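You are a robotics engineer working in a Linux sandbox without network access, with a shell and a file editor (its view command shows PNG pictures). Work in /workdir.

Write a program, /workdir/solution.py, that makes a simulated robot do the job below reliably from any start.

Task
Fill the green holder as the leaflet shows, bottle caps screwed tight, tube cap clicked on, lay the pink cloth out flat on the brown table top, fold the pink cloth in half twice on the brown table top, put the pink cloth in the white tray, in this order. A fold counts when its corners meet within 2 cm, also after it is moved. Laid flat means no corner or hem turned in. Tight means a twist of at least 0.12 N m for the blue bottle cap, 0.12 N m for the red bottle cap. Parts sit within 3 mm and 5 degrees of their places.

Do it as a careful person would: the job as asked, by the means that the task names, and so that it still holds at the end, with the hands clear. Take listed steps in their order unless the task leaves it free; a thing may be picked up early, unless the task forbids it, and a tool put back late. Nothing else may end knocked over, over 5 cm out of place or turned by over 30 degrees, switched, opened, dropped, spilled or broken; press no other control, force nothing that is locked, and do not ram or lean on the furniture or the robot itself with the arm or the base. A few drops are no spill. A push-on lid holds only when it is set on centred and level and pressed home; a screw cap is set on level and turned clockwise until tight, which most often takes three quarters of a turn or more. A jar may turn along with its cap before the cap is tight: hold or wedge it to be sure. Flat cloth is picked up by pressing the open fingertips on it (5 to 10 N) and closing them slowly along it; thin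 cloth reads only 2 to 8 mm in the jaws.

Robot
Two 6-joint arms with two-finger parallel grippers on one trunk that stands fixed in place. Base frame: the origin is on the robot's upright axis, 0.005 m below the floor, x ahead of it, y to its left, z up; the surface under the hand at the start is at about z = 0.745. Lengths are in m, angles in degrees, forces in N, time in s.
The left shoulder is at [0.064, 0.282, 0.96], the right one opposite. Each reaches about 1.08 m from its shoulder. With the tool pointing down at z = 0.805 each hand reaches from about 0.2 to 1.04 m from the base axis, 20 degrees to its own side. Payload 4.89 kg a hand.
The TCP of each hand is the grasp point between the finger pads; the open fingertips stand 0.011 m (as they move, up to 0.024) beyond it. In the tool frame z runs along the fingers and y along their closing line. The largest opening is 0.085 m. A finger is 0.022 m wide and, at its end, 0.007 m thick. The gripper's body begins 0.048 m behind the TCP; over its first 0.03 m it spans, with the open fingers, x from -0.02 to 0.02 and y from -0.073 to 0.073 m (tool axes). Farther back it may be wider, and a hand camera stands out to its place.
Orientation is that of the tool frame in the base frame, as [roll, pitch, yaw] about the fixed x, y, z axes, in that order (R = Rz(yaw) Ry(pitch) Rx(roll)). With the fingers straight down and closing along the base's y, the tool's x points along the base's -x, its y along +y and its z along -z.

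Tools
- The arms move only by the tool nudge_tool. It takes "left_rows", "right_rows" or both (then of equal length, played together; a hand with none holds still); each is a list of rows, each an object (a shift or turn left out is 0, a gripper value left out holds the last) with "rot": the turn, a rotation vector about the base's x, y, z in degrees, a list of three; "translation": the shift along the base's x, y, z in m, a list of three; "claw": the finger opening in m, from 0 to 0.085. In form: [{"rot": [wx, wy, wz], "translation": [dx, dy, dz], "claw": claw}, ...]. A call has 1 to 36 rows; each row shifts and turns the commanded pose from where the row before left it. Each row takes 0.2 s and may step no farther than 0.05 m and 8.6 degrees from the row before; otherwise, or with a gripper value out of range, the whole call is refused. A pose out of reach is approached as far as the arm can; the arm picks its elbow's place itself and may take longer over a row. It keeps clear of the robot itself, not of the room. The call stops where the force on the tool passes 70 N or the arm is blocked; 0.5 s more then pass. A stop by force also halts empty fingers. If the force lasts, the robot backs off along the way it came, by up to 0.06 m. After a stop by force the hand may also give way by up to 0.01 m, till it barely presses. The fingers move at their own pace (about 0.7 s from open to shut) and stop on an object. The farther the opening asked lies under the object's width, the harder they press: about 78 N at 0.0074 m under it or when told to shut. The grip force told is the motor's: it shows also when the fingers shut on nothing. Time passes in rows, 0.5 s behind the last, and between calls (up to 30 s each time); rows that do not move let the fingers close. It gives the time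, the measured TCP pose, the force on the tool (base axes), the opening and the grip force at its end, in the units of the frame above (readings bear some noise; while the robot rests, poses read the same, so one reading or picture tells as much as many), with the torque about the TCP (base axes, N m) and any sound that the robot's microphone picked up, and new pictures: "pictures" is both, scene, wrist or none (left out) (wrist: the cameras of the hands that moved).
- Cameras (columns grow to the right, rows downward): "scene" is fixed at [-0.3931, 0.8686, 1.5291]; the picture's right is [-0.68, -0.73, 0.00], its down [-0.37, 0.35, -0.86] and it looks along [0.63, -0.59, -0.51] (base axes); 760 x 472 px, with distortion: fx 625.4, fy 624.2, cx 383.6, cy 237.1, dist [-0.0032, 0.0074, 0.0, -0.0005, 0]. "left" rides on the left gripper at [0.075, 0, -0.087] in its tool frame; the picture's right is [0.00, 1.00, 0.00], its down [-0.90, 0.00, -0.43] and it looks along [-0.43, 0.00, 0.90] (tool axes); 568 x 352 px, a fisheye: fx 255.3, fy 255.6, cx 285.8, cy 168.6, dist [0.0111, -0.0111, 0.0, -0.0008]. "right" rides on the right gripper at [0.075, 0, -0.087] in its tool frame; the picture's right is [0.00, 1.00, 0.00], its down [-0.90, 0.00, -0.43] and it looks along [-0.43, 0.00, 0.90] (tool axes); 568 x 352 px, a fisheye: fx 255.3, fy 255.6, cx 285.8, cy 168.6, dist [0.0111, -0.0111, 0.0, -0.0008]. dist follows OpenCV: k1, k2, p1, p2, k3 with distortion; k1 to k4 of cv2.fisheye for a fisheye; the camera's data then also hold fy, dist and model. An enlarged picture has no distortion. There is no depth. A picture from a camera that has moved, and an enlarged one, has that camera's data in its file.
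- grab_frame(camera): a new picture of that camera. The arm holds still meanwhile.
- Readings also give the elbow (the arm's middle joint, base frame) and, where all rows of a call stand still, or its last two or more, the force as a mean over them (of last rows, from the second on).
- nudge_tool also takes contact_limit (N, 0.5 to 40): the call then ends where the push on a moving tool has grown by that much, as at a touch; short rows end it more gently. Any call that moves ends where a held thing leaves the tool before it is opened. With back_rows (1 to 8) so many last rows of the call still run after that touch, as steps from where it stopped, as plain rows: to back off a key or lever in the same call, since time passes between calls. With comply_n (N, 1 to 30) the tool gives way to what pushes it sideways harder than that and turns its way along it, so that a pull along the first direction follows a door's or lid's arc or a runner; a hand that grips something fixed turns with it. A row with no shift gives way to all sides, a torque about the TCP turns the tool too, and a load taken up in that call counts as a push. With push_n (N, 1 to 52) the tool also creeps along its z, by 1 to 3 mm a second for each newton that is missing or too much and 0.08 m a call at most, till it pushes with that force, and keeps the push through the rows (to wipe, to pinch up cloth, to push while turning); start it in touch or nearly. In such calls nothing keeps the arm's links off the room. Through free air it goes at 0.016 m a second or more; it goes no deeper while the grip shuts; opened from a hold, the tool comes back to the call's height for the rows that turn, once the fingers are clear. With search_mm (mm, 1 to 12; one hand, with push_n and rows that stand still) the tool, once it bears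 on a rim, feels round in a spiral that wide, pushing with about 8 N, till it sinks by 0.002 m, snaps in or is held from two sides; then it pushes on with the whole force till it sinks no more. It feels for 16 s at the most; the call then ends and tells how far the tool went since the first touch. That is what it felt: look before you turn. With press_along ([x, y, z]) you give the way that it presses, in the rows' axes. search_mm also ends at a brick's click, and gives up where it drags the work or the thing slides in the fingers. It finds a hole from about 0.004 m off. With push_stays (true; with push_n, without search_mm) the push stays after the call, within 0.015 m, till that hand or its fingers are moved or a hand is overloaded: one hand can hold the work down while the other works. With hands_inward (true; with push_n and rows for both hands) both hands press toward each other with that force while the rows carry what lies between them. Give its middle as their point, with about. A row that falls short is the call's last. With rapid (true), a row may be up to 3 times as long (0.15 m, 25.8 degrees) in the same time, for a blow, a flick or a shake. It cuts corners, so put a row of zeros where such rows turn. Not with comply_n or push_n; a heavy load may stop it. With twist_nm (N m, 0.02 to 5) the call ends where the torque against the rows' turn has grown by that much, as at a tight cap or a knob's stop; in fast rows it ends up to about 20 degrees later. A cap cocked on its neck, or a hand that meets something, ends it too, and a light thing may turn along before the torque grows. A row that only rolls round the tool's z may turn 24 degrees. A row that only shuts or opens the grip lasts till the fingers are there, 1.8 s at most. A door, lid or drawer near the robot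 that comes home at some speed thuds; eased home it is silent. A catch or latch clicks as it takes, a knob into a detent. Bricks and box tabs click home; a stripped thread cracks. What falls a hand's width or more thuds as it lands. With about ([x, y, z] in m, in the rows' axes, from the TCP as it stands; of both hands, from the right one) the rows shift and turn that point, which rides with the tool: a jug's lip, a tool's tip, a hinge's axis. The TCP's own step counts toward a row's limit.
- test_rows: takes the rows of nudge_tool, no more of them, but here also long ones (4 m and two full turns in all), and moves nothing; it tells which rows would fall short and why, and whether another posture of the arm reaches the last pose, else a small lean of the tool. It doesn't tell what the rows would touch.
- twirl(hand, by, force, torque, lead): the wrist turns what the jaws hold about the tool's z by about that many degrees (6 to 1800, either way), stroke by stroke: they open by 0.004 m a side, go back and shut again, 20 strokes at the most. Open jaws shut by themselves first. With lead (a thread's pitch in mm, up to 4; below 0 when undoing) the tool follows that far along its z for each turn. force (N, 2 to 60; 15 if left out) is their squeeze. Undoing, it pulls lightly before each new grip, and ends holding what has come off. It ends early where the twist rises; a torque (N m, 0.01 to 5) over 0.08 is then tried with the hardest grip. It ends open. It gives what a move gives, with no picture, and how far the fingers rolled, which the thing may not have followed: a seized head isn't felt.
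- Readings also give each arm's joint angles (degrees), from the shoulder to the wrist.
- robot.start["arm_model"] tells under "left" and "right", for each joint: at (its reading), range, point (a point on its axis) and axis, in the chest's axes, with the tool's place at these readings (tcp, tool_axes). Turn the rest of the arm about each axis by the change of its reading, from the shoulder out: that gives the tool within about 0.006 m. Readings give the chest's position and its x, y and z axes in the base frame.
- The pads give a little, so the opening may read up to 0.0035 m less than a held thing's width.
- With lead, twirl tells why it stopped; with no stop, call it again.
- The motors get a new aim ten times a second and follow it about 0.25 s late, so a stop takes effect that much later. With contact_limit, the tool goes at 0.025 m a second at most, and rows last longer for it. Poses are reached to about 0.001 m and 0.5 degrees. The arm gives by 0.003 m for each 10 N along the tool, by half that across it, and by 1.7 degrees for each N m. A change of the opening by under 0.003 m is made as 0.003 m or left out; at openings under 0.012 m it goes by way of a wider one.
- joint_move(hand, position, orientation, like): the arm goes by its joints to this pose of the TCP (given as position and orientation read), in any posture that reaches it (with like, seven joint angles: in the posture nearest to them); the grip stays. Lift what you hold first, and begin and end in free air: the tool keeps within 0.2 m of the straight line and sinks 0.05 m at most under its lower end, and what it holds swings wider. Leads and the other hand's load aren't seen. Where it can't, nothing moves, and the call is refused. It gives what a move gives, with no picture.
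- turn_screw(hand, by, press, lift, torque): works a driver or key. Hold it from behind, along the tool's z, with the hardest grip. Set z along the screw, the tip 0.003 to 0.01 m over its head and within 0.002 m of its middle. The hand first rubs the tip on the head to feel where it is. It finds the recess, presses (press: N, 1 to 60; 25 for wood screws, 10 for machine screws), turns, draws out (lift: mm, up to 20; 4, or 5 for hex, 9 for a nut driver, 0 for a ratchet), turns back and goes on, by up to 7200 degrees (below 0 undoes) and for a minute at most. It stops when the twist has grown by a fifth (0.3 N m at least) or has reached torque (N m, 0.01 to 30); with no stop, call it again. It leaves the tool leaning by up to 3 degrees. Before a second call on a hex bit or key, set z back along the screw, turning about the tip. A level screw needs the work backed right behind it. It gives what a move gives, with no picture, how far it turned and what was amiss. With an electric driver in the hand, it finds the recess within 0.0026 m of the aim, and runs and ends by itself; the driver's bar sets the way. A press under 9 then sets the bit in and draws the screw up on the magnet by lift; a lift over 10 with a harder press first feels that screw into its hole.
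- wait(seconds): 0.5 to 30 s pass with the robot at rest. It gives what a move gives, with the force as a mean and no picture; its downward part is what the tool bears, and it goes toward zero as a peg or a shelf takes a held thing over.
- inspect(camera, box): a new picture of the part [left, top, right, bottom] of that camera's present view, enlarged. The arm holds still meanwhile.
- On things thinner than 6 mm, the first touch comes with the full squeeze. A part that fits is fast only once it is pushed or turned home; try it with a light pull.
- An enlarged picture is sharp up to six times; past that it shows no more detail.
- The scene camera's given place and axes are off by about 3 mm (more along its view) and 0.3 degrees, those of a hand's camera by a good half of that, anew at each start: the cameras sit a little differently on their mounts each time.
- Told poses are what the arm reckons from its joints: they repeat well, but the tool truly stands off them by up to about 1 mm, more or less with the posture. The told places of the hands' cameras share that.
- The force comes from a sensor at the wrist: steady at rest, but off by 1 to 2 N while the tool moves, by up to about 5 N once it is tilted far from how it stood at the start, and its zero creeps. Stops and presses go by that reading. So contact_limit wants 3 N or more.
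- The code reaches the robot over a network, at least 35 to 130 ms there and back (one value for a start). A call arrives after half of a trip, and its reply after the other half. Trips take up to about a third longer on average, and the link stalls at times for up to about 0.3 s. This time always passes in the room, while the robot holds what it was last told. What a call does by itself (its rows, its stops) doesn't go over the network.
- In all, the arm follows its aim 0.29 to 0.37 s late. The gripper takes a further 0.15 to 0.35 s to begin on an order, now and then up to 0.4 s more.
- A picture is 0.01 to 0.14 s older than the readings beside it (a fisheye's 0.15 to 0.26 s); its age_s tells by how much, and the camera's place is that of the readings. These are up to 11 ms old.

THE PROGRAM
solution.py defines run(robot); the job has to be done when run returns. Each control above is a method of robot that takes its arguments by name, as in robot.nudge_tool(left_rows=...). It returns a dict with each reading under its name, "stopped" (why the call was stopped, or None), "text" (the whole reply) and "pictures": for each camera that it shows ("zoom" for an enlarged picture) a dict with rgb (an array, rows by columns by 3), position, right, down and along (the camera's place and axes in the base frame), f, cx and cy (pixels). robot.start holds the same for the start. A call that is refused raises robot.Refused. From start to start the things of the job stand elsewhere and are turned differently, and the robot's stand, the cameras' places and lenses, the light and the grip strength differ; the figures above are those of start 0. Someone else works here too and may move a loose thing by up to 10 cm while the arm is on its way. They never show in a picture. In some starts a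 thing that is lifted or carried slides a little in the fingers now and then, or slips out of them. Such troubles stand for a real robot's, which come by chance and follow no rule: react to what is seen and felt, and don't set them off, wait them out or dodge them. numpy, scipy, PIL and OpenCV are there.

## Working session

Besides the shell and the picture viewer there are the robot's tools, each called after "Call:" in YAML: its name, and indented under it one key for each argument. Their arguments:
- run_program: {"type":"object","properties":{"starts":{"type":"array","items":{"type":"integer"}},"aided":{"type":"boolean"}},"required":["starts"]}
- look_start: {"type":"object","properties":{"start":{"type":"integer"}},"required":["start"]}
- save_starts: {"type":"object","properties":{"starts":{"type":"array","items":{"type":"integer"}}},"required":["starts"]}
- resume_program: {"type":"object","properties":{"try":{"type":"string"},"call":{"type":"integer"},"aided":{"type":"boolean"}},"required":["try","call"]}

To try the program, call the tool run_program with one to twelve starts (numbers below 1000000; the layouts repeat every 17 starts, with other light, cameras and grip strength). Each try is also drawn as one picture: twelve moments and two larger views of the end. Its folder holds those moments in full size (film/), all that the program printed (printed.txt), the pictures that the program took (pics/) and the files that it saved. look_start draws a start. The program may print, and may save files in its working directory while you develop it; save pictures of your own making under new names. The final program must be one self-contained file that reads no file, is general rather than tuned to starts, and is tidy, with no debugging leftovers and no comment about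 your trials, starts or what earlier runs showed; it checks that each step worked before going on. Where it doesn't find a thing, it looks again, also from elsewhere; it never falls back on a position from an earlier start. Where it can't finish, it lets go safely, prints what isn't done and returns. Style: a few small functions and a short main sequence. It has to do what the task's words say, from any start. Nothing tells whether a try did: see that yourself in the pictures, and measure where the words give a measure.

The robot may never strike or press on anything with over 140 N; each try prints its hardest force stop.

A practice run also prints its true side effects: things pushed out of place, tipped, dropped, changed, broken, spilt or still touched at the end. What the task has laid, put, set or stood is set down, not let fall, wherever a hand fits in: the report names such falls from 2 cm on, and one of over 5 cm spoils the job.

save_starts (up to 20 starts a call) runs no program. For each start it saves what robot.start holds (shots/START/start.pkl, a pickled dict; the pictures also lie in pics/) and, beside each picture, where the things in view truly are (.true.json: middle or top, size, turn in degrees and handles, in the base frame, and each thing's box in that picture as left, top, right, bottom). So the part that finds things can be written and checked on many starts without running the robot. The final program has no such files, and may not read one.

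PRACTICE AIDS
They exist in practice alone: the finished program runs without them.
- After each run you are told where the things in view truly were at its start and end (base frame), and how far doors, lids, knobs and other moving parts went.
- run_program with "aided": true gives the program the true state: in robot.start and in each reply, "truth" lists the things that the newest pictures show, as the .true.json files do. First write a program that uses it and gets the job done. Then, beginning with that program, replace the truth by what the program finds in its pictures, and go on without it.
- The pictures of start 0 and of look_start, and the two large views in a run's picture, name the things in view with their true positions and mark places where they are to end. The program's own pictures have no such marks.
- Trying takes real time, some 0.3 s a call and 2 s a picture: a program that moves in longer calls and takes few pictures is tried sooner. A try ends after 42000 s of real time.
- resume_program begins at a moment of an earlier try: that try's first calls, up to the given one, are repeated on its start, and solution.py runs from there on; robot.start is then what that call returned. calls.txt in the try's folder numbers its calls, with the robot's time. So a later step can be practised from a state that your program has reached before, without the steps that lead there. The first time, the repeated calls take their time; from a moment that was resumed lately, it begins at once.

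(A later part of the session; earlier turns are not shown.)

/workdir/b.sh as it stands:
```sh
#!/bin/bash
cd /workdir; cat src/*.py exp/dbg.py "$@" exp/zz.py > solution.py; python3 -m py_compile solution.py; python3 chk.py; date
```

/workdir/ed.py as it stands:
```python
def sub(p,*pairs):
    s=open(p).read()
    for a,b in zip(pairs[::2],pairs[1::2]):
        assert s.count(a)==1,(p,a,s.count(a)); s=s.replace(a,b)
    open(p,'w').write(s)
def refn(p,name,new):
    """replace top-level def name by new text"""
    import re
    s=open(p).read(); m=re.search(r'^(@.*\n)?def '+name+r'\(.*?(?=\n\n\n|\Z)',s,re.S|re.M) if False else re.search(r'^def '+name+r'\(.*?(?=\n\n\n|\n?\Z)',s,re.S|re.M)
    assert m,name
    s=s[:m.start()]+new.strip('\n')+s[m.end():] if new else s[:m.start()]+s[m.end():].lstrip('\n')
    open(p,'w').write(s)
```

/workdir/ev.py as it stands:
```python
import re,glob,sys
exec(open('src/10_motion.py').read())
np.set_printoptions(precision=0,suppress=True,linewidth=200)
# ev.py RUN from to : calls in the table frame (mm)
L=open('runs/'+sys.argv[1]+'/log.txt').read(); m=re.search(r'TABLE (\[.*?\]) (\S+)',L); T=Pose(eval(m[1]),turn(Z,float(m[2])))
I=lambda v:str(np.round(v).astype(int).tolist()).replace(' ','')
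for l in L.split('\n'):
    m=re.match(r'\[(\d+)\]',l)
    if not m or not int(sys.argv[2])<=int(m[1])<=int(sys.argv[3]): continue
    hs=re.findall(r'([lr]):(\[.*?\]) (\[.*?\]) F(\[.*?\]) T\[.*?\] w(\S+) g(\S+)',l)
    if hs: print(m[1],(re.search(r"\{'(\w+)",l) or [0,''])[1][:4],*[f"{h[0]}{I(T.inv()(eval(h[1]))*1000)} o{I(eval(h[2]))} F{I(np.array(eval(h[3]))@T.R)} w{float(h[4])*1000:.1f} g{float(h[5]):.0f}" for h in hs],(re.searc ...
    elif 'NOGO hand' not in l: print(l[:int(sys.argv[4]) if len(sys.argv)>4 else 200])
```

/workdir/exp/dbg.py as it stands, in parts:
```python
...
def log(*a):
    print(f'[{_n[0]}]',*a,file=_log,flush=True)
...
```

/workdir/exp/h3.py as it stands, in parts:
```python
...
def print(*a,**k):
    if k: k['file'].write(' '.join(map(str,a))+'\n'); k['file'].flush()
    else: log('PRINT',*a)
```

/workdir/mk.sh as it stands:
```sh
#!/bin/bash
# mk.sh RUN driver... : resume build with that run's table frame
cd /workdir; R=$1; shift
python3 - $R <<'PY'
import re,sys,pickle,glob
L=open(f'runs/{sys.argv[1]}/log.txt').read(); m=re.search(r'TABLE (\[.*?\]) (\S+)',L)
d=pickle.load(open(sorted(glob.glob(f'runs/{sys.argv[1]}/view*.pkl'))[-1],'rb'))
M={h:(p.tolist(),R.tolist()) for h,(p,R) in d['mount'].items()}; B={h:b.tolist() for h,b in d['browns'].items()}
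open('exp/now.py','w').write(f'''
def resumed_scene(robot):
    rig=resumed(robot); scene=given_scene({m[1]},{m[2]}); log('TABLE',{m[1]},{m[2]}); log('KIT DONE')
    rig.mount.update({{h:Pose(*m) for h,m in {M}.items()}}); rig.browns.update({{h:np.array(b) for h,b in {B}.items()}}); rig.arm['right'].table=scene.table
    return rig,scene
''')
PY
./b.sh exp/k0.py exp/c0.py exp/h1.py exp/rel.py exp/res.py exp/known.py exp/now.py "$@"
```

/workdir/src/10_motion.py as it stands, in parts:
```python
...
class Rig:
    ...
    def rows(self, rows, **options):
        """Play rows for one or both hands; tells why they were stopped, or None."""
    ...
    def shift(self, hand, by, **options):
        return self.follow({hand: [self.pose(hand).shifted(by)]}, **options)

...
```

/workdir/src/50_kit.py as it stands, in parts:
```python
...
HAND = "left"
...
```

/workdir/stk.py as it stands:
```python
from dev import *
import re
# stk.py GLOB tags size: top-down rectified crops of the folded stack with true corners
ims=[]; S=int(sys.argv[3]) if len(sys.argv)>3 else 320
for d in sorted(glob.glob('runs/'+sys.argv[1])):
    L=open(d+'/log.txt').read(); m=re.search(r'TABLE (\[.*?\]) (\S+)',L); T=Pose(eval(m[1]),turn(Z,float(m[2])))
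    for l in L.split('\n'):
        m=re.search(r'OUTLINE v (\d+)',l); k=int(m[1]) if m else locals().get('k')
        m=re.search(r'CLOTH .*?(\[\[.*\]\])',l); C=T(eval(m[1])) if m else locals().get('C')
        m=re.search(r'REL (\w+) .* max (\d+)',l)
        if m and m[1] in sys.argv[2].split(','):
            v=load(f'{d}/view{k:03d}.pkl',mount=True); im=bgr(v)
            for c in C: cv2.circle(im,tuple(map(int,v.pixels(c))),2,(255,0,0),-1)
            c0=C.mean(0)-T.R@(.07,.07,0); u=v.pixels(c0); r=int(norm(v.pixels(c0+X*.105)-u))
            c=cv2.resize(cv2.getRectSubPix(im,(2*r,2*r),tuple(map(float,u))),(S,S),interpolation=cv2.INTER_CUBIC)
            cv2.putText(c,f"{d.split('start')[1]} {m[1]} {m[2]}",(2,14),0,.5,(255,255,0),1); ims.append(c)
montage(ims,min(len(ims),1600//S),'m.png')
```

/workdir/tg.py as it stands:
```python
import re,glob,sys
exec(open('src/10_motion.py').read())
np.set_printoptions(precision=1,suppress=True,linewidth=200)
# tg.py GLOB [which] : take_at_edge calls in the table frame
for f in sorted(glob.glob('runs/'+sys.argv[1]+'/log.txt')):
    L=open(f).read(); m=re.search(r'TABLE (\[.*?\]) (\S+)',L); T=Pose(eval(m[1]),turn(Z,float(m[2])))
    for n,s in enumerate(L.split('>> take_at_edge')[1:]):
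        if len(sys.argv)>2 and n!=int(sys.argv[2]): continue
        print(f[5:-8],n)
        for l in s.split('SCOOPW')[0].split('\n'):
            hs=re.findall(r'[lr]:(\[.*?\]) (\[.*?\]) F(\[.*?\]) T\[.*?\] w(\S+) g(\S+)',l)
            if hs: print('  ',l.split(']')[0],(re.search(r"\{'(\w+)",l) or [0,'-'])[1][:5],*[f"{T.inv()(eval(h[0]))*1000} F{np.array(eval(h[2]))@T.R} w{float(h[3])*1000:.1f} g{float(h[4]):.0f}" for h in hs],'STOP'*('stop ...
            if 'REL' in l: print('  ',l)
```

```bash
cd /workdir
python3 ev.py 083_start102 385 389 260 | grep -v 'OUTL\|CLOTH'; grep -c 'NOGO hand' runs/083_start102/log.txt; grep '^\[38[5-9]\] NOGO hand' runs/083_start102/log.txt; python3 ev.py 083_start102 246 246 300; python3 ev.py 083_start28 184 184 300; python3 ev.py 083_start19 126 135 220
```

```text
[385] REL fold1 [[8, 0, 7], [0, 3, 8]] near [-0.3551  0.0963]
[385] STEP first_fold 0 [0.2992 0.1527] 0.48
[385] >> take_at_edge
[386] NOGO right hand would fall short: row 6, 14, 15, 16, 17, 18, 21, 22 (row 6: the arm would meet the robot's body; short by 0.007 m and 2.0 degrees; another posture of the arm reaches the last pose)
[387] NOGO right hand would fall short: row 21, 22 (row 21: the arm would meet the robot's body; short by 0.045 m and 3.0 degrees; another posture of the arm reaches the last pose)
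[388] NOGO right hand would fall short: row 21, 22 (row 21: the arm would meet the robot's body; short by 0.045 m and 5.0 degrees; another posture of the arm reaches the last pose)
[389] NOGO right hand would fall short: row 21, 22 (row 21: the arm would meet the robot's body; short by 0.04 m and 6.0 degrees; another posture of the arm reaches the last pose)
[389] SCOOPW 0.0849,0.0164
[389] PRINT Trying again: the hands cannot get at the table's edge
11
[246] OUTLINE v 40 area 0.322 edges [] [([-0.274, -0.089], 88, 1.4, [208, 139]), ([-0.115, -0.291], 88, 3.5, [53, 23]), ([-0.133, -0.332], 78, 3.3, [23, 120]), ([-0.131, -0.112], 105, 4.2, [146, 147]), ([-0.248, -0.293], 136, 0.3, [117, 208])]
[246] CLOTH  [[-0.117, -0.288, 0.006], [-0.236, -0.094, 0.002], [-0.188, -0.159, 0.005], [-0.138, -0.288, 0.024]] 0.35 0.796
[246] >> lay_out
[246] PINCH []
[246] PRINT Trying again: the hands cannot get at the cloth
[184] OUTLINE v 31 area 0.348 edges [] [([-0.225, -0.076], 97, 2.5, [227, 82]), ([-0.121, -0.319], 102, 0.8, [221, 116]), ([-0.236, -0.297], 107, 0.2, [115, 161]), ([-0.11, -0.102], 111, 2.4, [40, 220])]
[184] CLOTH  [[-0.192, -0.195, 0.003], [-0.179, -0.345, 0.018], [-0.23, -0.359, 0.005], [-0.221, -0.079, 0.001]] 0.38 0.813
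[184] >> lay_out
[184] PINCH []
[184] PRINT Trying again: the hands cannot get at the cloth
126  l[-58,303,118] o[180,0,104] F[0,1,0] w30.8 g0 
127  l[-59,303,133] o[-180,0,89] F[0,0,1] w0.0 g32 
128 cont l[-58,303,108] o[-180,0,89] F[-1,0,2] w0.0 g29 stopped in row 16 (left hand): the force on the tool changed by as much as was a
[128] TOP 1.3
129 push l[-57,302,106] o[179,0,89] F[-7,0,52] w0.0 g28 
130  l[-96,315,120] o[-178,3,107] F[-2,-18,-7] w67.2 g0 stopped in row 6 (left hand): the force on the tool passed its limit at 85 N (th
[130] PRINT Trying again: the hand was stopped on its way: stopped in row 6 (left hand): the force on the tool passed its limit at 85 N (the readings are from after the stop); the commanded pose is now the measured one
131  l[-93,319,163] o[-178,2,109] F[0,0,0] w72.8 g0 
132  l[-215,451,162] o[180,-8,180] F[0,0,0] w84.8 g0 
[133]   SCENE v 24 block:1.00 blower:0.44
[133] PLAN block [564.2, 403.0, 744.4] z[0.0, 0.0, 1.0] yaw-147.2 w0.028 o0.046 take [564.2, 403.0, 797.4] z[0.0, 0.0, -1.0] yaw122.8 0.2731 put [777.0, 163.1, 801.4] z[0.0, 0.0, -1.0] yaw178.9 0.0078 0.3s
134  l[-277,450,86] o[-180,0,123] F[0,0,0] w46.0 g0 
[135]   FIT block v 25 0.00 d [0. 0. 0.] [0. 0. 0.]
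[135] PRINT Trying again: the block is no longer where it was
```

```bash
cd /workdir && cat src/50_kit.py; grep '^\[130\]' runs/083_start19/log.txt | head -1
```

```text
# ---------------------------------------------------------------- filling the holder

HAND = "left"
CAPS = {"blue cap": "cleaner bottle", "red cap": "anti-static bottle", "tube cap": "tube"}
SCREW_CAPS = ("blue cap", "red cap")
LEAFLET_ORDER = ("cleaner bottle", "anti-static bottle", "blue cap", "red cap", "brush", "tube", "tube cap", "block", "blower")
CAP_SEAT = 0.062
PITCH = 3.0
TIGHT = 0.2
OVERHEAD = 0.135
SURVEY = ((-0.17, 0.4), (-0.17, 0.12), (-0.33, 0.15), (-0.33, 0.42), (-0.2, 0.58), (-0.03, 0.5), (-0.03, 0.2), (-0.1, -0.05))


@dataclass
class Grip:
    """A way to take a thing: the tool in the thing's frame, the width held and the opening to come with."""
    tool: Pose
    width: float
    opening: float


def travel(rig, scene, goal, held=None, **options):
    """Up, across and down: the empty hand over everything, a held thing no higher than the way asks."""
    arm, start = rig.arm[HAND], rig.pose(HAND)
    points = hand_points(round(max(rig.width(HAND), options.get("claw", 0)), 2))
    if held:
        points = np.r_[points, (start.inv() @ held.pose)(held.points)]
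    for height in scene.z + np.arange(0.04 if held else OVERHEAD, 0.2, 0.015):
        up, over = (pose.shifted(Z * max(0, height - pose(points)[:, 2].min())) for pose in (start, goal))
        way = [arm.between(up, over, share) for share in np.linspace(0, 1, 21)]
        way = [pose.shifted(Z * max(0, height - pose(points)[:, 2].min())) for pose in way]
        if not held or min(scene.clearance(np.r_[pose(points), arm.wrist_points(pose)], held) for pose in way) > 0.01:
            break
    stopped = rig.follow({HAND: way + [goal]}, step=0.035 if held else 0.045, rest=2, **options)
    if held:
        held.pose = rig.pose(HAND) @ start.inv() @ held.pose
    if stopped:
        raise Trouble("the hand was stopped on its way: " + stopped)


def look_at(rig, scene, target, radius, height):
    travel(rig, scene, viewpoint(rig.arm[HAND], target, height), claw=OPEN)
    return picture(rig, HAND, ring(target, radius))


def feel(rig, scene, point, sides):
    """Touch down on a point with the closed fingertips; tells how much higher than that they met something."""
    poses = [hand_down(point + Z * (fingertip(0) + 0.027), heading(scene.holder.R[:, 0]) + side) for side in sides]
    arm, now = rig.arm[HAND], rig.pose(HAND)
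    travel(rig, scene, min(poses, key=lambda pose: abs(arm.roll(pose) - arm.roll(now))), claw=0)
    rig.shift(HAND, -Z * 0.035, step=0.002, contact_limit=4)
    return rig.pose(HAND).p[2] - fingertip(0) - point[2]


def glimpse_holder(rig):
    height = rig.pose(HAND).p[2] + 0.12
    for spot in ([0.68, 0.27], [0.78, 0.15], [0.6, 0.4], [0.6, 0.05], [0.8, 0.4]):
        target = np.r_[spot, 0.77]
        rig.move(HAND, viewpoint(rig.arm[HAND], target, height - target[2]), rest=2)
        holder = find_holder(picture(rig, HAND, ring(target, 0.3)), target[2])
        if holder:
            return holder
    raise Trouble("the green holder was not found")


def find_scene(rig):
    """Measure the holder, and with it the table, by sight and touch; the touch also sets the camera's depth right."""
    scene = Scene(glimpse_holder(rig))
    rig.arm["right"].table = scene.table
    park(rig, scene, "right")
    for spot in ((-0.27, 0.3), (-0.27, 0.1), (-0.2, 0.42)):
        look_at(rig, scene, scene.table([*spot, 0]), 0.1, 0.3)
        if calibrate(rig, HAND):
            break
    view = look_at(rig, scene, scene.holder.p, 0.15, 0.22)
    holder, share = fit_holder(view, scene.holder, (0.005, 0.005, 0.01, 0, 0, 2))
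    rise = feel(rig, Scene(holder), holder([-0.018, 0.003, 0]), (180,))
    if share < 0.5 or not -0.007 < rise < 0.01:
        raise Trouble("the green holder is not where it seemed to be")
    toward = view.tool(Z * fingertip(view.opening)) - view.camera.p
    rig.mount[HAND] = view.told.inv() @ view.camera.shifted(toward * rise / toward[2])
    rig.shift(HAND, Z * 0.12)
    return Scene(fit_holder(view, holder.shifted(Z * rise), (0.005, 0.005, 0, 0, 0, 1))[0])


def survey(rig, scene):
    """Look over the table from one place after another."""
    for spot in SURVEY:
        view = look_at(rig, scene, scene.table([*spot, 0]), 0.21, 0.36)
        scene.update(view)
        yield view


def see_close(rig, scene, thing):
    """See a thing and its neighbours from straight above; tells whether that bears out its place."""
    for _ in range(3):
        if not thing.pose:
            break
        middle, axis = thing.middle, thing.pose.R[:, 2]
        view = look_at(rig, scene, at_height(middle, scene.z), 0.14, 0.26)
        scene.update(view)
        if thing.trust < 0.6 or thing.shows(view, thing.pose, view.mask("pink") > thing.mask(view)) > 0.15:
            thing.pose, thing.trust = None, 0.0
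        elif norm(thing.middle - middle) < 0.03:
            if thing.name in CAPS and (thing.hollow(view) if thing.upright else thing.pose.R[:, 2] @ axis < -0.5):
                thing.pose = thing.pose @ Pose(Z * thing.height, turn(X, 180))
            return True
    return False


def seek_askew(rig, scene, thing, spot):
    """Look from two sides at a spot where a thing's colours show; gives its pose there and how well that fits."""
    views = [look_at(rig, scene, at_height(spot, scene.z) + scene.table.R @ (-0.02, y, 0), 0.14, 0.28) for y in (-0.06, 0.06)]
    hulls = [[hull for hull in scene.strays(view, thing) if norm(view.on_plane(middle_of(hull), spot[2])[0] - spot) < 0.05]
             for view in views]
    return thing.askew(views, [found[0] for found in hulls]) if all(hulls) else (None, 0.0)


def uncover(rig, scene, spot):
    """Lift the cloth's hem off a spot and lay it back on the heap."""
    cloth, scene.cloth = scene.cloth, scene.cloth[:0]
    inward = unit(at_height(cloth.mean(axis=0) - spot, 0))
    hem = at_height(min(cloth, key=lambda point: norm(point - spot - inward * 0.045)), scene.z + 0.002)
    points = [hem + inward * by + Z * up for by, up in ((0, 0), (0, 0.06), (0.08, 0.06), (0.1, 0.035))]
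    options = (courses(rig, scene, [{HAND: (point, heading(inward) + spin)} for point in points]) for spin in (0, 45, 135, 90))
    ways = next(filter(None, options), None)
    pinch(rig, scene, ways, {HAND: inward})
    draw(rig, ways, slice(1, None), step=0.015)
    rig.grip([HAND], PINCH)


def seek(rig, scene, thing, views):
    """Find a thing that does not rest on the bare table: it lies on its neck or on something else, or under the cloth."""
    if thing.name in CAPS:
        neck = goals_of(scene, thing)[0].shifted(Z * 0.004)
        view = look_at(rig, scene, neck.p, 0.1, 0.22)
        if thing.shows(view, neck, thing.mask(view)) > 0.75:
            thing.pose, thing.trust = neck, 0.0
            return
    strays = sorted(((hull, view) for view in views for hull in scene.strays(view, thing)), key=lambda s: -cv2.contourArea(s[0]))
    spots = [view.on_plane(middle_of(hull), scene.z + 0.02)[0] for hull, view in strays]
    spots = [spot for n, spot in enumerate(spots) if all(norm(spot - other) > 0.04 for other in spots[:n])][:3]
    by_cloth = lambda spot: norm(scene.cloth - spot).min(initial=1) < 0.025
    for spot in spots:
        pose, overlap = seek_askew(rig, scene, thing, spot)
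        if overlap > (0.8 if by_cloth(spot) else 0.62):
            thing.pose, thing.trust = pose, 0.0
            return
    if len(scene.cloth):
        uncover(rig, scene, next(filter(by_cloth, spots), scene.cloth[np.argmax(scene.cloth[:, 1])]))
    raise Trouble(f"the {thing.name} was not found")


def locate(rig, scene, thing):
    """Make sure where a thing is: where it was seen last, or else anywhere on the table."""
    views, looks = [], survey(rig, scene)
    while not see_close(rig, scene, thing):
        if len(views) == len(SURVEY):
            return seek(rig, scene, thing, views)
        views.append(next(looks))


def grips(thing, holds, depth):
    """Ways to take a thing where it is, with level jaws across its axis and the fingertips off its support."""
    axis, support = thing.pose.R[:, 2], thing.pose(thing.corners)[:, 2].min()
    if abs(axis[2]) > 0.7:
        closings = [thing.pose.R @ level(spin) for spin in range(0, 360, 15 if thing.round else 90)]
    else:
        closings = [side * np.cross(axis, Z) for side in (1, -1)]
    heights, *sizes = np.array(thing.bodies[0]).T[:3] / 1000
    for closing, hold, lean in itertools.product(closings, holds, (0, 15, -15, 30, -30, 45, -45, 60)):
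        closing, half = unit(at_height(closing, 0)), np.array([np.interp(hold, heights, size) for size in sizes])
        shares = X[:2] if thing.round else abs(closing @ thing.pose.R)[:2]
        width = 2 * half[shares.argmax()]
        tool = hand_down(thing.pose(Z * hold), heading(closing) + 90, lean)
        tool = tool.shifted(tool.R[:, 2] * (depth - fingertip(width)))
        tool = tool.shifted(Z * max(0, support + 0.002 - tool(np.concatenate(pads(round(width, 3))))[:, 2].min()))
        for room in (0.018, 0.01):
            yield Grip(thing.pose.inv() @ tool, width, 2 * thing.half @ shares + room)


def backed_off(tool, thing):
    """The tool drawn back along its z till the fingertips are clear of the thing's top."""
    local = (tool.inv() @ thing.pose)(thing.corners)
    between = local[abs(local[:, 0]) < 0.025, 2].min(initial=0.01)
    return tool.shifted(tool.R[:, 2] * (between - 0.034))


def room_for(rig, scene, thing, tool, opening):
    """The clearance of hand and wrist at a pose and on their way there; negative if it is out of reach."""
    arm, way = rig.arm[HAND], [tool.shifted(-tool.R[:, 2] * back) for back in (0, 0.025, 0.05)]
    points = lambda pose: np.r_[pose(hand_points(round(opening, 3))), arm.wrist_points(pose)]
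    if not all(map(arm.reaches, way + [way[-1].shifted(Z * 0.04)])) or points(tool)[:, 2].min() < scene.z + 0.001:
        return -1.0
    return min(scene.clearance(points(pose), thing) for pose in way)


def plan(rig, scene, thing, ways, goals):
    """The grip and goal pose that leave the hand most room and least lean; None if it fits nowhere."""
    rated = {}

    def rate(tool, opening):
        key = (*tool.p.round(3), *tool.R.round(2).ravel(), round(opening, 3))
        if key not in rated:
            room = room_for(rig, scene, thing, tool, opening)
            lean = np.degrees(np.arccos(np.clip(-tool.R[2, 2], -1, 1)))
            rated[key] = (min(room, 0.008) - lean * 1e-4 - lean ** 2 * 4e-6 - abs(rig.arm[HAND].roll(tool)) * 1e-5
                          if room > 0.001 else -np.inf)
        return rated[key]

    options = [(rate(thing.pose @ grip.tool, grip.opening) + (grip.opening - 1.6 * grip.width) / 3, grip)
               for grip in ways if any(goal.R[2] @ grip.tool.R[:, 2] < -0.2 for goal in goals)]
    best, chosen = -np.inf, None
    for taking, grip in sorted(options, key=lambda option: -option[0]):
        for goal in goals if taking + 0.008 > best else ():
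            score = taking + rate(goal @ grip.tool, grip.width + 0.008)
            if score > best:
                best, chosen = score, (grip, goal)
    return chosen


def near_view(rig, *clouds):
    points = np.concatenate(clouds)
    return picture(rig, HAND, points + unit(points - points.mean(axis=0)) * 0.012)


def pick(rig, scene, thing, grip):
    """Hover, check that the thing is still there, and take it."""
    travel(rig, scene, backed_off(thing.pose @ grip.tool, thing), claw=grip.opening)
    view = near_view(rig, thing.pose(thing.corners))
    pose, share = thing.fit(view, thing.pose, (0.002, 0.002, 0, 0, 0, 2), scene.covered(view, scene.known(but=thing)))
    if share < 0.4 and thing.shows(view, thing.pose, view.mask("brown")) > 0.25:
        raise Trouble(f"the {thing.name} is no longer where it was")
    thing.pose = pose = pose if share >= 0.4 and view.camera.R[2, 2] < -0.65 else thing.pose
    rig.follow({HAND: [backed_off(pose @ grip.tool, thing)]})
    if rig.follow({HAND: [pose @ grip.tool]}, step=0.005, contact_limit=5):
        raise Trouble(f"the fingers met something at the {thing.name}")
    rig.grip([HAND], grip.width - thing.give)
    if not holding(rig, thing, grip):
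        raise Trouble(f"the {thing.name} is not in the jaws")
    tool = rig.pose(HAND)
    thing.pose = pose.shifted(tool.R[:, 1] * ((tool.p - pose(Z * thing.hold)) @ tool.R[:, 1]))


def holding(rig, thing, grip):
    return abs(rig.width(HAND) - grip.width) < thing.give + 0.0005 and rig.reading[HAND + "_grip_force"] > 4


def move_held(rig, thing, *stops, **options):
    """Bring a held thing straight through poses, and keep track of it."""
    held = rig.pose(HAND).inv() @ thing.pose
    way = [a.toward(b, share) for a, b in zip((thing.pose,) + stops, stops) for share in (0.25, 0.5, 0.75, 1)]
    stopped = rig.follow({HAND: [pose @ held.inv() for pose in way]}, **options)
    thing.pose = rig.pose(HAND) @ held
    return stopped


def carry(rig, scene, thing, goal):
    travel(rig, scene, goal @ thing.pose.inv() @ rig.pose(HAND), thing)


def let_go(rig, thing, grip):
    rig.grip([HAND], grip.width + 0.008)
    rig.follow({HAND: [backed_off(rig.pose(HAND), thing)]}, step=0.012, rest=2)


def set_down(rig, scene, thing, grip, place):
    carry(rig, scene, thing, place.shifted(Z * 0.02))
    move_held(rig, thing, place.shifted(-Z * 0.005), step=0.003, contact_limit=4)
    let_go(rig, thing, grip)
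    thing.pose = place


def goals_of(scene, thing):
    """The poses in which a thing is home: a box either way round, a round thing turned any way."""
    if thing.name in CAPS:
        home = Pose(scene.things[CAPS[thing.name]].pose(Z * CAP_SEAT), scene.holder.R)
    else:
        home = scene.holder @ Pose([0, POCKETS[thing.name][0] / 1000, -POCKET_DEPTH], turn(Z, -90))
    spins = range(0, 360, 15 if thing.round else 180)
    return [home @ Pose(R=turn(Z, spin)) for spin in spins]


def free_spot(scene, thing):
    """The roomiest spot of the table near a thing."""
    spots = [scene.table([x, y, 0]) for x in np.arange(-0.26, -0.13, 0.02) for y in np.arange(0.1, 0.52, 0.02)]
    room = lambda spot: scene.clearance(np.array([spot + Z * 0.01]), thing)
    return max(spots, key=lambda spot: min(room(spot), 0.08) - 0.05 * norm(spot - thing.pose.p))


def plan_aside(rig, scene, thing):
    """A grip and a place at a free spot: upright if that can be done and the thing stands well, else lying crosswise."""
    holds, spot = np.linspace(0.15, 0.85, 4) * thing.bodies[0][-1][0] / 1000, free_spot(scene, thing)
    upright = [Pose(spot, turn(Z, yaw)) for yaw in range(0, 360, 30) if thing.height < 8 * thing.half[0]]
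    lying = [thing.resting(turn(Z, yaw) @ turn(X, 90) @ turn(Z, spin)).shifted(spot)
             for yaw in (0, 180) for spin in range(0, 360, 15 if thing.round else 90)]
    options = (plan(rig, scene, thing, grips(thing, holds, depth), goals) for goals in (upright, lying) for depth in (0.01, 0.004))
    return next(filter(None, options), None)


def drag_free(rig, scene, thing):
    """Set the shut fingertips on a thing that has no room for a grip, and draw it away from its neighbours."""
    spot, points = free_spot(scene, thing), thing.pose(thing.points)
    gain = lambda way: sum(scene.clearance(points + way * by, thing) for by in (0.015, 0.04)) - 0.3 * norm(thing.middle + way * 0.04 - spot)
    way = max((scene.table.R @ level(angle) for angle in range(0, 360, 45)), key=gain)
    top = at_height(thing.middle, thing.pose(thing.coloured)[:, 2].max())
    for back, lean, side in itertools.product((0.006, 0.003, 0, -0.003), (0, 15, -15, 30, -30, 45, -45), (90, 270, 0, 180)):
        tool = hand_down(top - way * back, heading(way) + side, lean)
        tool = tool.shifted(-tool.R @ (-0.009 * np.sign(lean), 0, fingertip(0)))
        if room_for(rig, scene, thing, tool, 0) > 0.001:
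            travel(rig, scene, tool.shifted(Z * 0.02), claw=0)
            rig.shift(HAND, -Z * 0.025, step=0.003, contact_limit=3)
            rig.shift(HAND, way * 0.04, step=0.002, push_n=3, press_along=[0, 0, -1])
            return


def line_up(rig, scene, thing, goal):
    """Hold the thing over its pocket, and correct the goal by the holder as the hand sees it from there."""
    carry(rig, scene, thing, goal.shifted(Z * (POCKET_DEPTH + 0.011)))
    view = near_view(rig, thing.pose(thing.corners), ring(at_height(goal.p, scene.holder.p[2]), 0.05))
    seen, share = fit_holder(view, scene.holder, (0.002, 0.002, 0, 0, 0, 0), scene.covered(view, scene.known()))
    return goal.shifted(seen.p - scene.holder.p) if share > 0.4 and view.tool.R[2, 2] < -0.8 else goal


def corner_first(rig, scene, thing, goal):
    """Dip the foot's corner into the pocket, bring it up against the walls and stand the thing up there."""
    lead, mouth = scene.holder.R @ unit([-1, -1, 0]), goal.shifted(Z * POCKET_DEPTH)
    tipped = lambda aside, up, degrees: mouth.varied(np.r_[lead * aside + Z * up, np.cross(Z, lead) * np.radians(degrees)])
    move_held(rig, thing, tipped(-0.003, 0.011, 7), step=0.004, degrees=2)
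    if move_held(rig, thing, tipped(-0.003, -0.0005, 7), step=0.0015, contact_limit=4):
        mouth = mouth.shifted(Z * (thing.pose.p[2] - mouth.p[2] + 0.001))
    move_held(rig, thing, tipped(0.0015, -0.0005, 7), tipped(0.0015, -0.0025, 0), tipped(0, -0.004, 0), step=0.0015, degrees=1)


def lower_home(rig, thing, goal, slack):
    """Lower a held thing till it sits; feel for the opening if it lands on the rim."""
    move_held(rig, thing, goal.shifted(-Z * 0.003), step=0.002, contact_limit=6)
    if thing.pose.p[2] > goal.p[2] + slack:
        held = rig.pose(HAND).inv() @ thing.pose
        rig.rows({HAND: [{}] * 3}, push_n=10, search_mm=4, press_along=[0, 0, -1])
        thing.pose = rig.pose(HAND) @ held
    if thing.pose.p[2] > goal.p[2] + slack:
        raise Trouble(f"the {thing.name} does not go in")


def fasten(rig, scene, thing, grip):
    """Screw tight or click on what needs it, and let go; tells whether that worked and the top is at its height."""
    done = True
    if thing.name in SCREW_CAPS:
        done = "torque" in str(rig.call("twirl", hand=HAND, by=1200, force=15, torque=TIGHT, lead=PITCH)["stopped"])
    let_go(rig, thing, grip)
    rise = feel(rig, scene, thing.pose(Z * thing.height), (90, 270))
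    if thing.name == "tube cap" and abs(rise) < 0.005:
        rig.rows({HAND: [{}] * 12}, push_n=52, press_along=[0, 0, -1])
        return "snap" in rig.heard
    return done and abs(rise) < 0.003


def take_again(rig, scene, thing, grip, hold):
    """Take a badly seated thing where it was let go; a screw cap is undone first."""
    travel(rig, scene, backed_off(hold, thing).shifted(Z * 0.02), claw=grip.opening)
    rig.follow({HAND: [hold]}, step=0.004, contact_limit=5)
    if thing.name in SCREW_CAPS:
        rig.call("twirl", hand=HAND, by=-1000, force=15, lead=-PITCH)
    rig.grip([HAND], grip.width - thing.give)
    thing.pose = rig.pose(HAND) @ grip.tool.inv()


def seat(rig, scene, thing, grip, goal):
    """Set a held thing in its pocket or on its neck, and make it fast."""
    if thing.name in CAPS:
        carry(rig, scene, thing, goal.shifted(Z * (scene.things[CAPS[thing.name]].height - CAP_SEAT + 0.008)))
    else:
        goal = line_up(rig, scene, thing, goal)
        corner_first(rig, scene, thing, goal)
    rig.heard = ""
    lower_home(rig, thing, goal, 0.012)
    if not holding(rig, thing, grip):
        raise Trouble(f"the {thing.name} has left the jaws")
    thing.pose, hold = goal, rig.pose(HAND)
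    thing.home = fasten(rig, scene, thing, grip)
    if not thing.home:
        take_again(rig, scene, thing, grip, hold)
        raise Trouble(f"the {thing.name} did not sit right")


def install(rig, scene, thing):
    """Take a thing from the table and seat it; where no grip allows that, move it to a free spot instead."""
    locate(rig, scene, thing)
    ways = [grip for grip in grips(thing, [thing.hold], 0.01) if thing.name not in CAPS or grip.tool.R[2, 2] < -0.999]
    direct = thing.trust > 0 and plan(rig, scene, thing, ways, goals_of(scene, thing))
    grip, goal = direct or plan_aside(rig, scene, thing) or (None, None)
    if not grip:
        drag_free(rig, scene, thing)
        raise Trouble(f"the hand has no room to take the {thing.name}")
    pick(rig, scene, thing, grip)
    origin = thing.pose
    try:
        (seat if direct else set_down)(rig, scene, thing, grip, goal)
    except Trouble:
        if holding(rig, thing, grip):
            set_down(rig, scene, thing, grip, origin)
        raise


def fill_holder(rig, scene):
    for number, _ in enumerate(survey(rig, scene)):
        if number > 0 and len(scene.known()) == len(scene.things):
            break
    for name in LEAFLET_ORDER:
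        thing = scene.things[name]
        for _ in range(12):
            try:
                install(rig, scene, thing)
            except Trouble as trouble:
                print("Trying again:", trouble)
                rig.shift(HAND, Z * 0.04, claw=rig.width(HAND) + 0.006)
            if thing.home:
                break
        else:
            raise Trouble(f"the {name} is not in its place")
[130]     t=384.2 w=355 nudge  l:[0.7417, 0.2643, 0.8642] [-177.6, 3.1, 107.3] F[-2.3, -18.1, -6.6] T[-0.29, 0.37, -0.67] w0.0672 g0.0 ['stops so far: 1, the hardest at 85 N', 'stopped in row 6 (left hand): the force on the tool passed its limit at 85 N (the readings are from after the stop); the commanded pose is now the mea']
```

```bash
cd /workdir && for r in 102 21 22 23 24 28 29; do n=$(grep "'push_n': 52" runs/083_start$r/log.txt | head -1 | sed 's/^\[\([0-9]*\)\].*/\1/'); python3 ev.py 083_start$r $n $((n+1)) | tr '\n' ' '; echo; done; grep '^\[129\]' runs/083_start19/log.txt | cut -c1-400; python3 ev.py 083_start19 136 150 170 | grep -v '^[0-9]'
```

```text
147 push l[-57,303,106] o[179,0,95] F[-8,2,51] w0.0 g34  148  l[-74,193,139] o[-179,-8,-180] F[0,0,0] w84.9 g0  
129 push l[-57,303,106] o[-179,0,-86] F[-9,2,52] w0.0 g23  130  l[-200,247,136] o[179,-9,-180] F[0,0,-1] w85.1 g0  
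136 push l[-56,303,106] o[-179,0,-93] F[-7,1,52] w0.0 g48  137  l[-245,305,135] o[179,-8,-180] F[1,0,0] w85.3 g0  
129 push l[-56,303,106] o[179,0,84] F[-9,-1,52] w0.0 g62  130  l[3,149,136] o[-179,-8,180] F[0,0,0] w85.2 g0  
133 push l[-58,303,106] o[-179,0,-90] F[-9,1,52] w0.0 g33  134  l[-208,168,137] o[179,-8,-180] F[0,0,0] w85.2 g0  
129 push l[-56,302,106] o[179,0,88] F[-9,0,53] w0.0 g54  130  l[-128,323,137] o[-179,-8,-180] F[0,0,-1] w85.1 g0  
129 push l[-56,303,106] o[179,0,93] F[-8,1,53] w0.0 g70  130  l[-212,280,135] o[-179,-9,180] F[1,0,0] w85.1 g0  
[129]     t=382.5 w=353 nudge {'push_n': 52, 'press_along': [0, 0, -1]} l:[0.7811, 0.2512, 0.8504] [179.1, 0.0, 89.0] F[-6.8, 0.4, 52.3] T[-0.09, 0.09, 0.03] w0.0 g28.5 ['heard: snap']
[138]   SCENE v 26 block:0.99 blower:0.35
[140]   SCENE v 27 block:1.00 blower:0.28
[140] PLAN block [551.3, 306.9, 744.4] z[0.0, 0.0, 1.0] yaw-149.0 w0.028 o0.046 take [551.3, 306.9, 797.4] z[0.0, 0.0, -1.0] yaw121.0 0.2835 put [777.0, 163.1, 801.4] z[0
[142]   FIT block v 28 1.00 d [ 0.5 -0.2  0. ] [ 0.  0. -0.]
[147]   FIT holder v 29 0.83 d [-0.2  0.3  0. ]
[148] INHAND block true-mine [-0.  -0.2  0.2] tilt 0 yaw -91.0 w 0.0228
```

```bash
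cd /workdir && ls runs | tail -3 && python3 - <<'EOF'
from ed import *
sub('src/50_kit.py','''        rig.rows({HAND: [{}] * 12}, push_n=52, press_along=[0, 0, -1])
''','''        rig.rows({HAND: [{}] * 12}, push_n=52, press_along=[0, 0, -1])
        rig.shift(HAND, Z * 0.06, step=0.02)
''')
EOF
python3 tg.py '083_start2[123489]' 0 | grep -v conta | cut -c1-150
cat > sh2.py <<'EOF'
import re,glob,sys,numpy as np
d=np.linalg.norm
for f in sorted(sum((glob.glob('runs/'+g+'/log.txt') for g in sys.argv[1:]),[])):
    for s in open(f).read().split(' HANG ')[1:]:
        O=re.findall(r'OUTLINE v (\d+) area ([\d.]+) edges \[.*?\] (\[.*\])\n\[\d+\] CLOTH +(\[\[.*\]\])',s)[:3]
        if not O: continue
        C=np.array(eval(O[0][3]))[:,:2]; h=np.array([-.18,-.35]); cs=np.array([c[0] for c in eval(O[0][2])]); tip=cs[d(cs-h,axis=1).argmax()]
        print(f"{f[14:-8]:4} v{O[0][0]} {s.split(']')[0][1:]:26} L {d(tip-h):.2f} err {d(C-tip,axis=1).min():.3f} taut",*re.findall(r'TAUT (....)',s)[:2],'->',[o[1] for o in O[1:]])
EOF
python3 sh2.py '083_*'
```

```text
083_start28
083_start29
084_start24
083_start21 0
   [418 - [-371.5   82.5   36.4] F[ 0.6 -0.8  0.5] w39.7 g0 [-372.1  -34.7   36.6] F[ 2.2 -2.6  0.1] w39.0 g0 
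   [420 push_ [-371.4   82.5    5.7] F[-0.2  0.1  1.3] w40.0 g0 [-370.5  -35.3    4.2] F[ 1.6 -2.1  2.5] w39.7 g2 
   [421 - [-363.2   82.7   23.6] F[-0.  -0.5  0.8] w3.2 g7 [-363.9  -35.5   18.9] F[-2.4 -2.5 -4.1] w3.5 g32 
   [422 - [-363.2   82.7   23.9] F[ 0.2 -0.4  1.8] w2.6 g33 
083_start22 0
   [288 - [-370.4   80.9   36.6] F[-0.3 -0.   2.5] w39.3 g0 [-371.   -36.7   36.1] F[ 0.2  0.1 -1.3] w40.0 g0 
   [290 push_ [-371.7   80.9    8.6] F[-0.5  0.3  3.2] w39.3 g0 [-370.7  -36.9    2.7] F[-0.6 -0.5  3. ] w40.3 g2 
   [291 - [-363.2   81.    25.8] F[-0.5  0.4  3.2] w2.3 g57 [-367.1  -36.9   17.5] F[-11.5   0.3  -3. ] w2.9 g58 
083_start23 0
   [329 - [-373.1   82.2   36.7] F[-0.7 -1.4 -1.7] w40.0 g0 [-372.5  -36.2   36.4] F[ 0.1 -0.1  1.9] w39.2 g0 
   [331 push_ [-372.4   81.6    3.8] F[-0.2 -1.3  2.3] w40.4 g1 [-372.7  -36.2    6.8] F[0.7 0.3 2.5] w39.2 g0 
   [332 - [-364.4   81.4   20.7] F[ 0.3 -1.4 -0.4] w3.6 g13 [-365.3  -36.3   25.2] F[ 0.6 -0.1  1.8] w2.4 g72 
   [333 - [-363.7   81.3   22.6] F[ 1.1 -1.8  2. ] w2.4 g72 
083_start24 0
   [301 - [-374.4   80.6   36.6] F[-0.5  0.8  2.2] w39.6 g0 [-375.1  -36.8   35.9] F[0.6 0.4 3.6] w39.3 g0 
   [303 push_ [-373.9   81.5    7. ] F[-0.3  1.1  2.3] w39.6 g0 [-373.3  -36.1    9.6] F[0.6 0.9 3.5] w39.3 g0 
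   [304 - [-365.8   82.1   24.7] F[-0.6  1.3  1.3] w2.7 g8 [-365.1  -36.    27.1] F[0.4 0.6 3.2] w2.4 g42 
   [305 - [-365.7   82.1   24.7] F[-0.9  1.2  1.5] w2.4 g43 
083_start28 0
   [412 - [-371.1   80.7   40.1] F[ 1.5 -1.5  0.4] w36.5 g0 [-370.8  -36.6   39.7] F[-0.4  0.8  0.3] w36.5 g0 
   [414 push_ [-371.5   81.4    8.2] F[ 0.2 -0.8  2.5] w36.5 g0 [-371.7  -36.3    8.2] F[-0.3  0.5  2.1] w36.5 g1 
   [415 - [-363.    81.7   23.4] F[ 0.8 -1.2  0.3] w1.9 g64 [-363.   -36.5   22.7] F[-0.4  0.5  0. ] w2.6 g64 
083_start29 0
   [313 - [-373.8   81.9   36.2] F[ 1.3 -0.7  0.3] w40.0 g0 [-374.9  -35.2   36.4] F[ 0.4  0.4 -1.5] w40.0 g0 
   [315 push_ [-374.3   81.9    4.6] F[ 1.9 -0.4  1.1] w40.0 g1 [-373.3  -35.2    3.2] F[-0.3  0.2  2.5] w40.0 g1 
   [316 - [-365.3   81.9   21.6] F[ 2.  -0.2  0. ] w2.0 g80 [-365.   -35.6   19.9] F[ 0.4  0.9 -0.5] w2.5 g80 
102  v37 -0.01, 0.24, 0.24, 0.36    L 0.29 err 0.021 taut 0.27 0.28 -> ['0.269', '0.236']
102  v40 0.05, 0.12, 0.28, 0.31     L 0.28 err 0.038 taut -> ['0.406']
102  v42 0.04, 0.16, 0.22, 0.32     L 0.32 err 0.003 taut 0.28 0.23 -> ['0.393', '0.403']
102  v45 -0.02, 0.19, 0.22, 0.35    L 0.37 err 0.002 taut 0.32 0.23 -> ['0.419', '0.886']
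19   v34 -0.02, 0.23, 0.23, 0.35    L 0.36 err 0.004 taut 0.37 0.23 -> ['0.474', '0.866']
19   v47 0.04, 0.14, 0.22, 0.28     L 0.26 err 0.009 taut 0.26 0.28 -> ['0.617', '0.588']
19   v51 -0.01, 0.22, 0.24, 0.33    L 0.30 err 0.002 taut 0.30 0.22 -> ['0.566', '0.878']
21   v31 0.02, 0.23, 0.26, 0.34     L 0.34 err 0.000 taut 0.31 0.19 -> ['0.499', '0.773']
21   v36 0.1, 0.12, 0.28, 0.28      L 0.32 err 0.003 taut 0.27 0.28 -> ['0.743', '0.729']
21   v40 0.01, 0.13, 0.23, 0.31     L 0.29 err 0.005 taut 0.26 0.27 -> ['0.233', '0.548']
22   v34 -0.01, 0.23, 0.23, 0.35    L 0.32 err 0.045 taut 0.27 0.23 -> ['0.407', '0.783']
22   v49 0.14, 0.16, 0.16, 0.17     L 0.17 err 0.003 taut -> ['0.226']
22   v51 0.0, 0.03, 0.06, 0.08      L 0.14 err 0.092 taut -> ['0.196']
22   v53 0.01, 0.02, 0.17, 0.21     L 0.22 err 0.100 taut -> ['0.295']
22   v55 0.05, 0.18, 0.2, 0.26      L 0.29 err 0.014 taut 0.25 0.21 -> ['0.452', '0.652']
23   v31 0.05, 0.2, 0.23, 0.32      L 0.31 err 0.002 taut 0.24 0.28 -> ['0.754', '0.47']
23   v34 -0.02, 0.07, 0.13, 0.23    L 0.23 err 0.004 taut -> ['0.225']
23   v36 0.0, 0.2, 0.24, 0.34       L 0.34 err 0.002 taut 0.32 0.22 -> ['0.575', '0.706']
24   v33 -0.02, 0.22, 0.22, 0.34    L 0.33 err 0.067 taut 0.26 -> ['0.428', '0.344']
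24   v36 -0.02, 0.18, 0.22, 0.33    L 0.38 err 0.001 taut 0.32 0.22 -> ['0.481', '0.79']
28   v31 0.02, 0.07, 0.21, 0.25     L 0.28 err 0.005 taut -> ['0.379']
28   v33 -0.01, 0.22, 0.24, 0.35    L 0.33 err 0.006 taut 0.34 0.24 -> ['0.434', '0.811']
28   v36 -0.01, 0.22, 0.24, 0.36    L 0.32 err 0.005 taut 0.3  0.22 -> ['0.644', '0.847']
29   v31 -0.01, 0.23, 0.24, 0.36    L 0.38 err 0.001 taut 0.35 -> ['0.519', '0.299']
29   v34 -0.01, 0.22, 0.23, 0.35    L 0.38 err 0.006 taut 0.33 0.23 -> ['0.436', '0.88']
```

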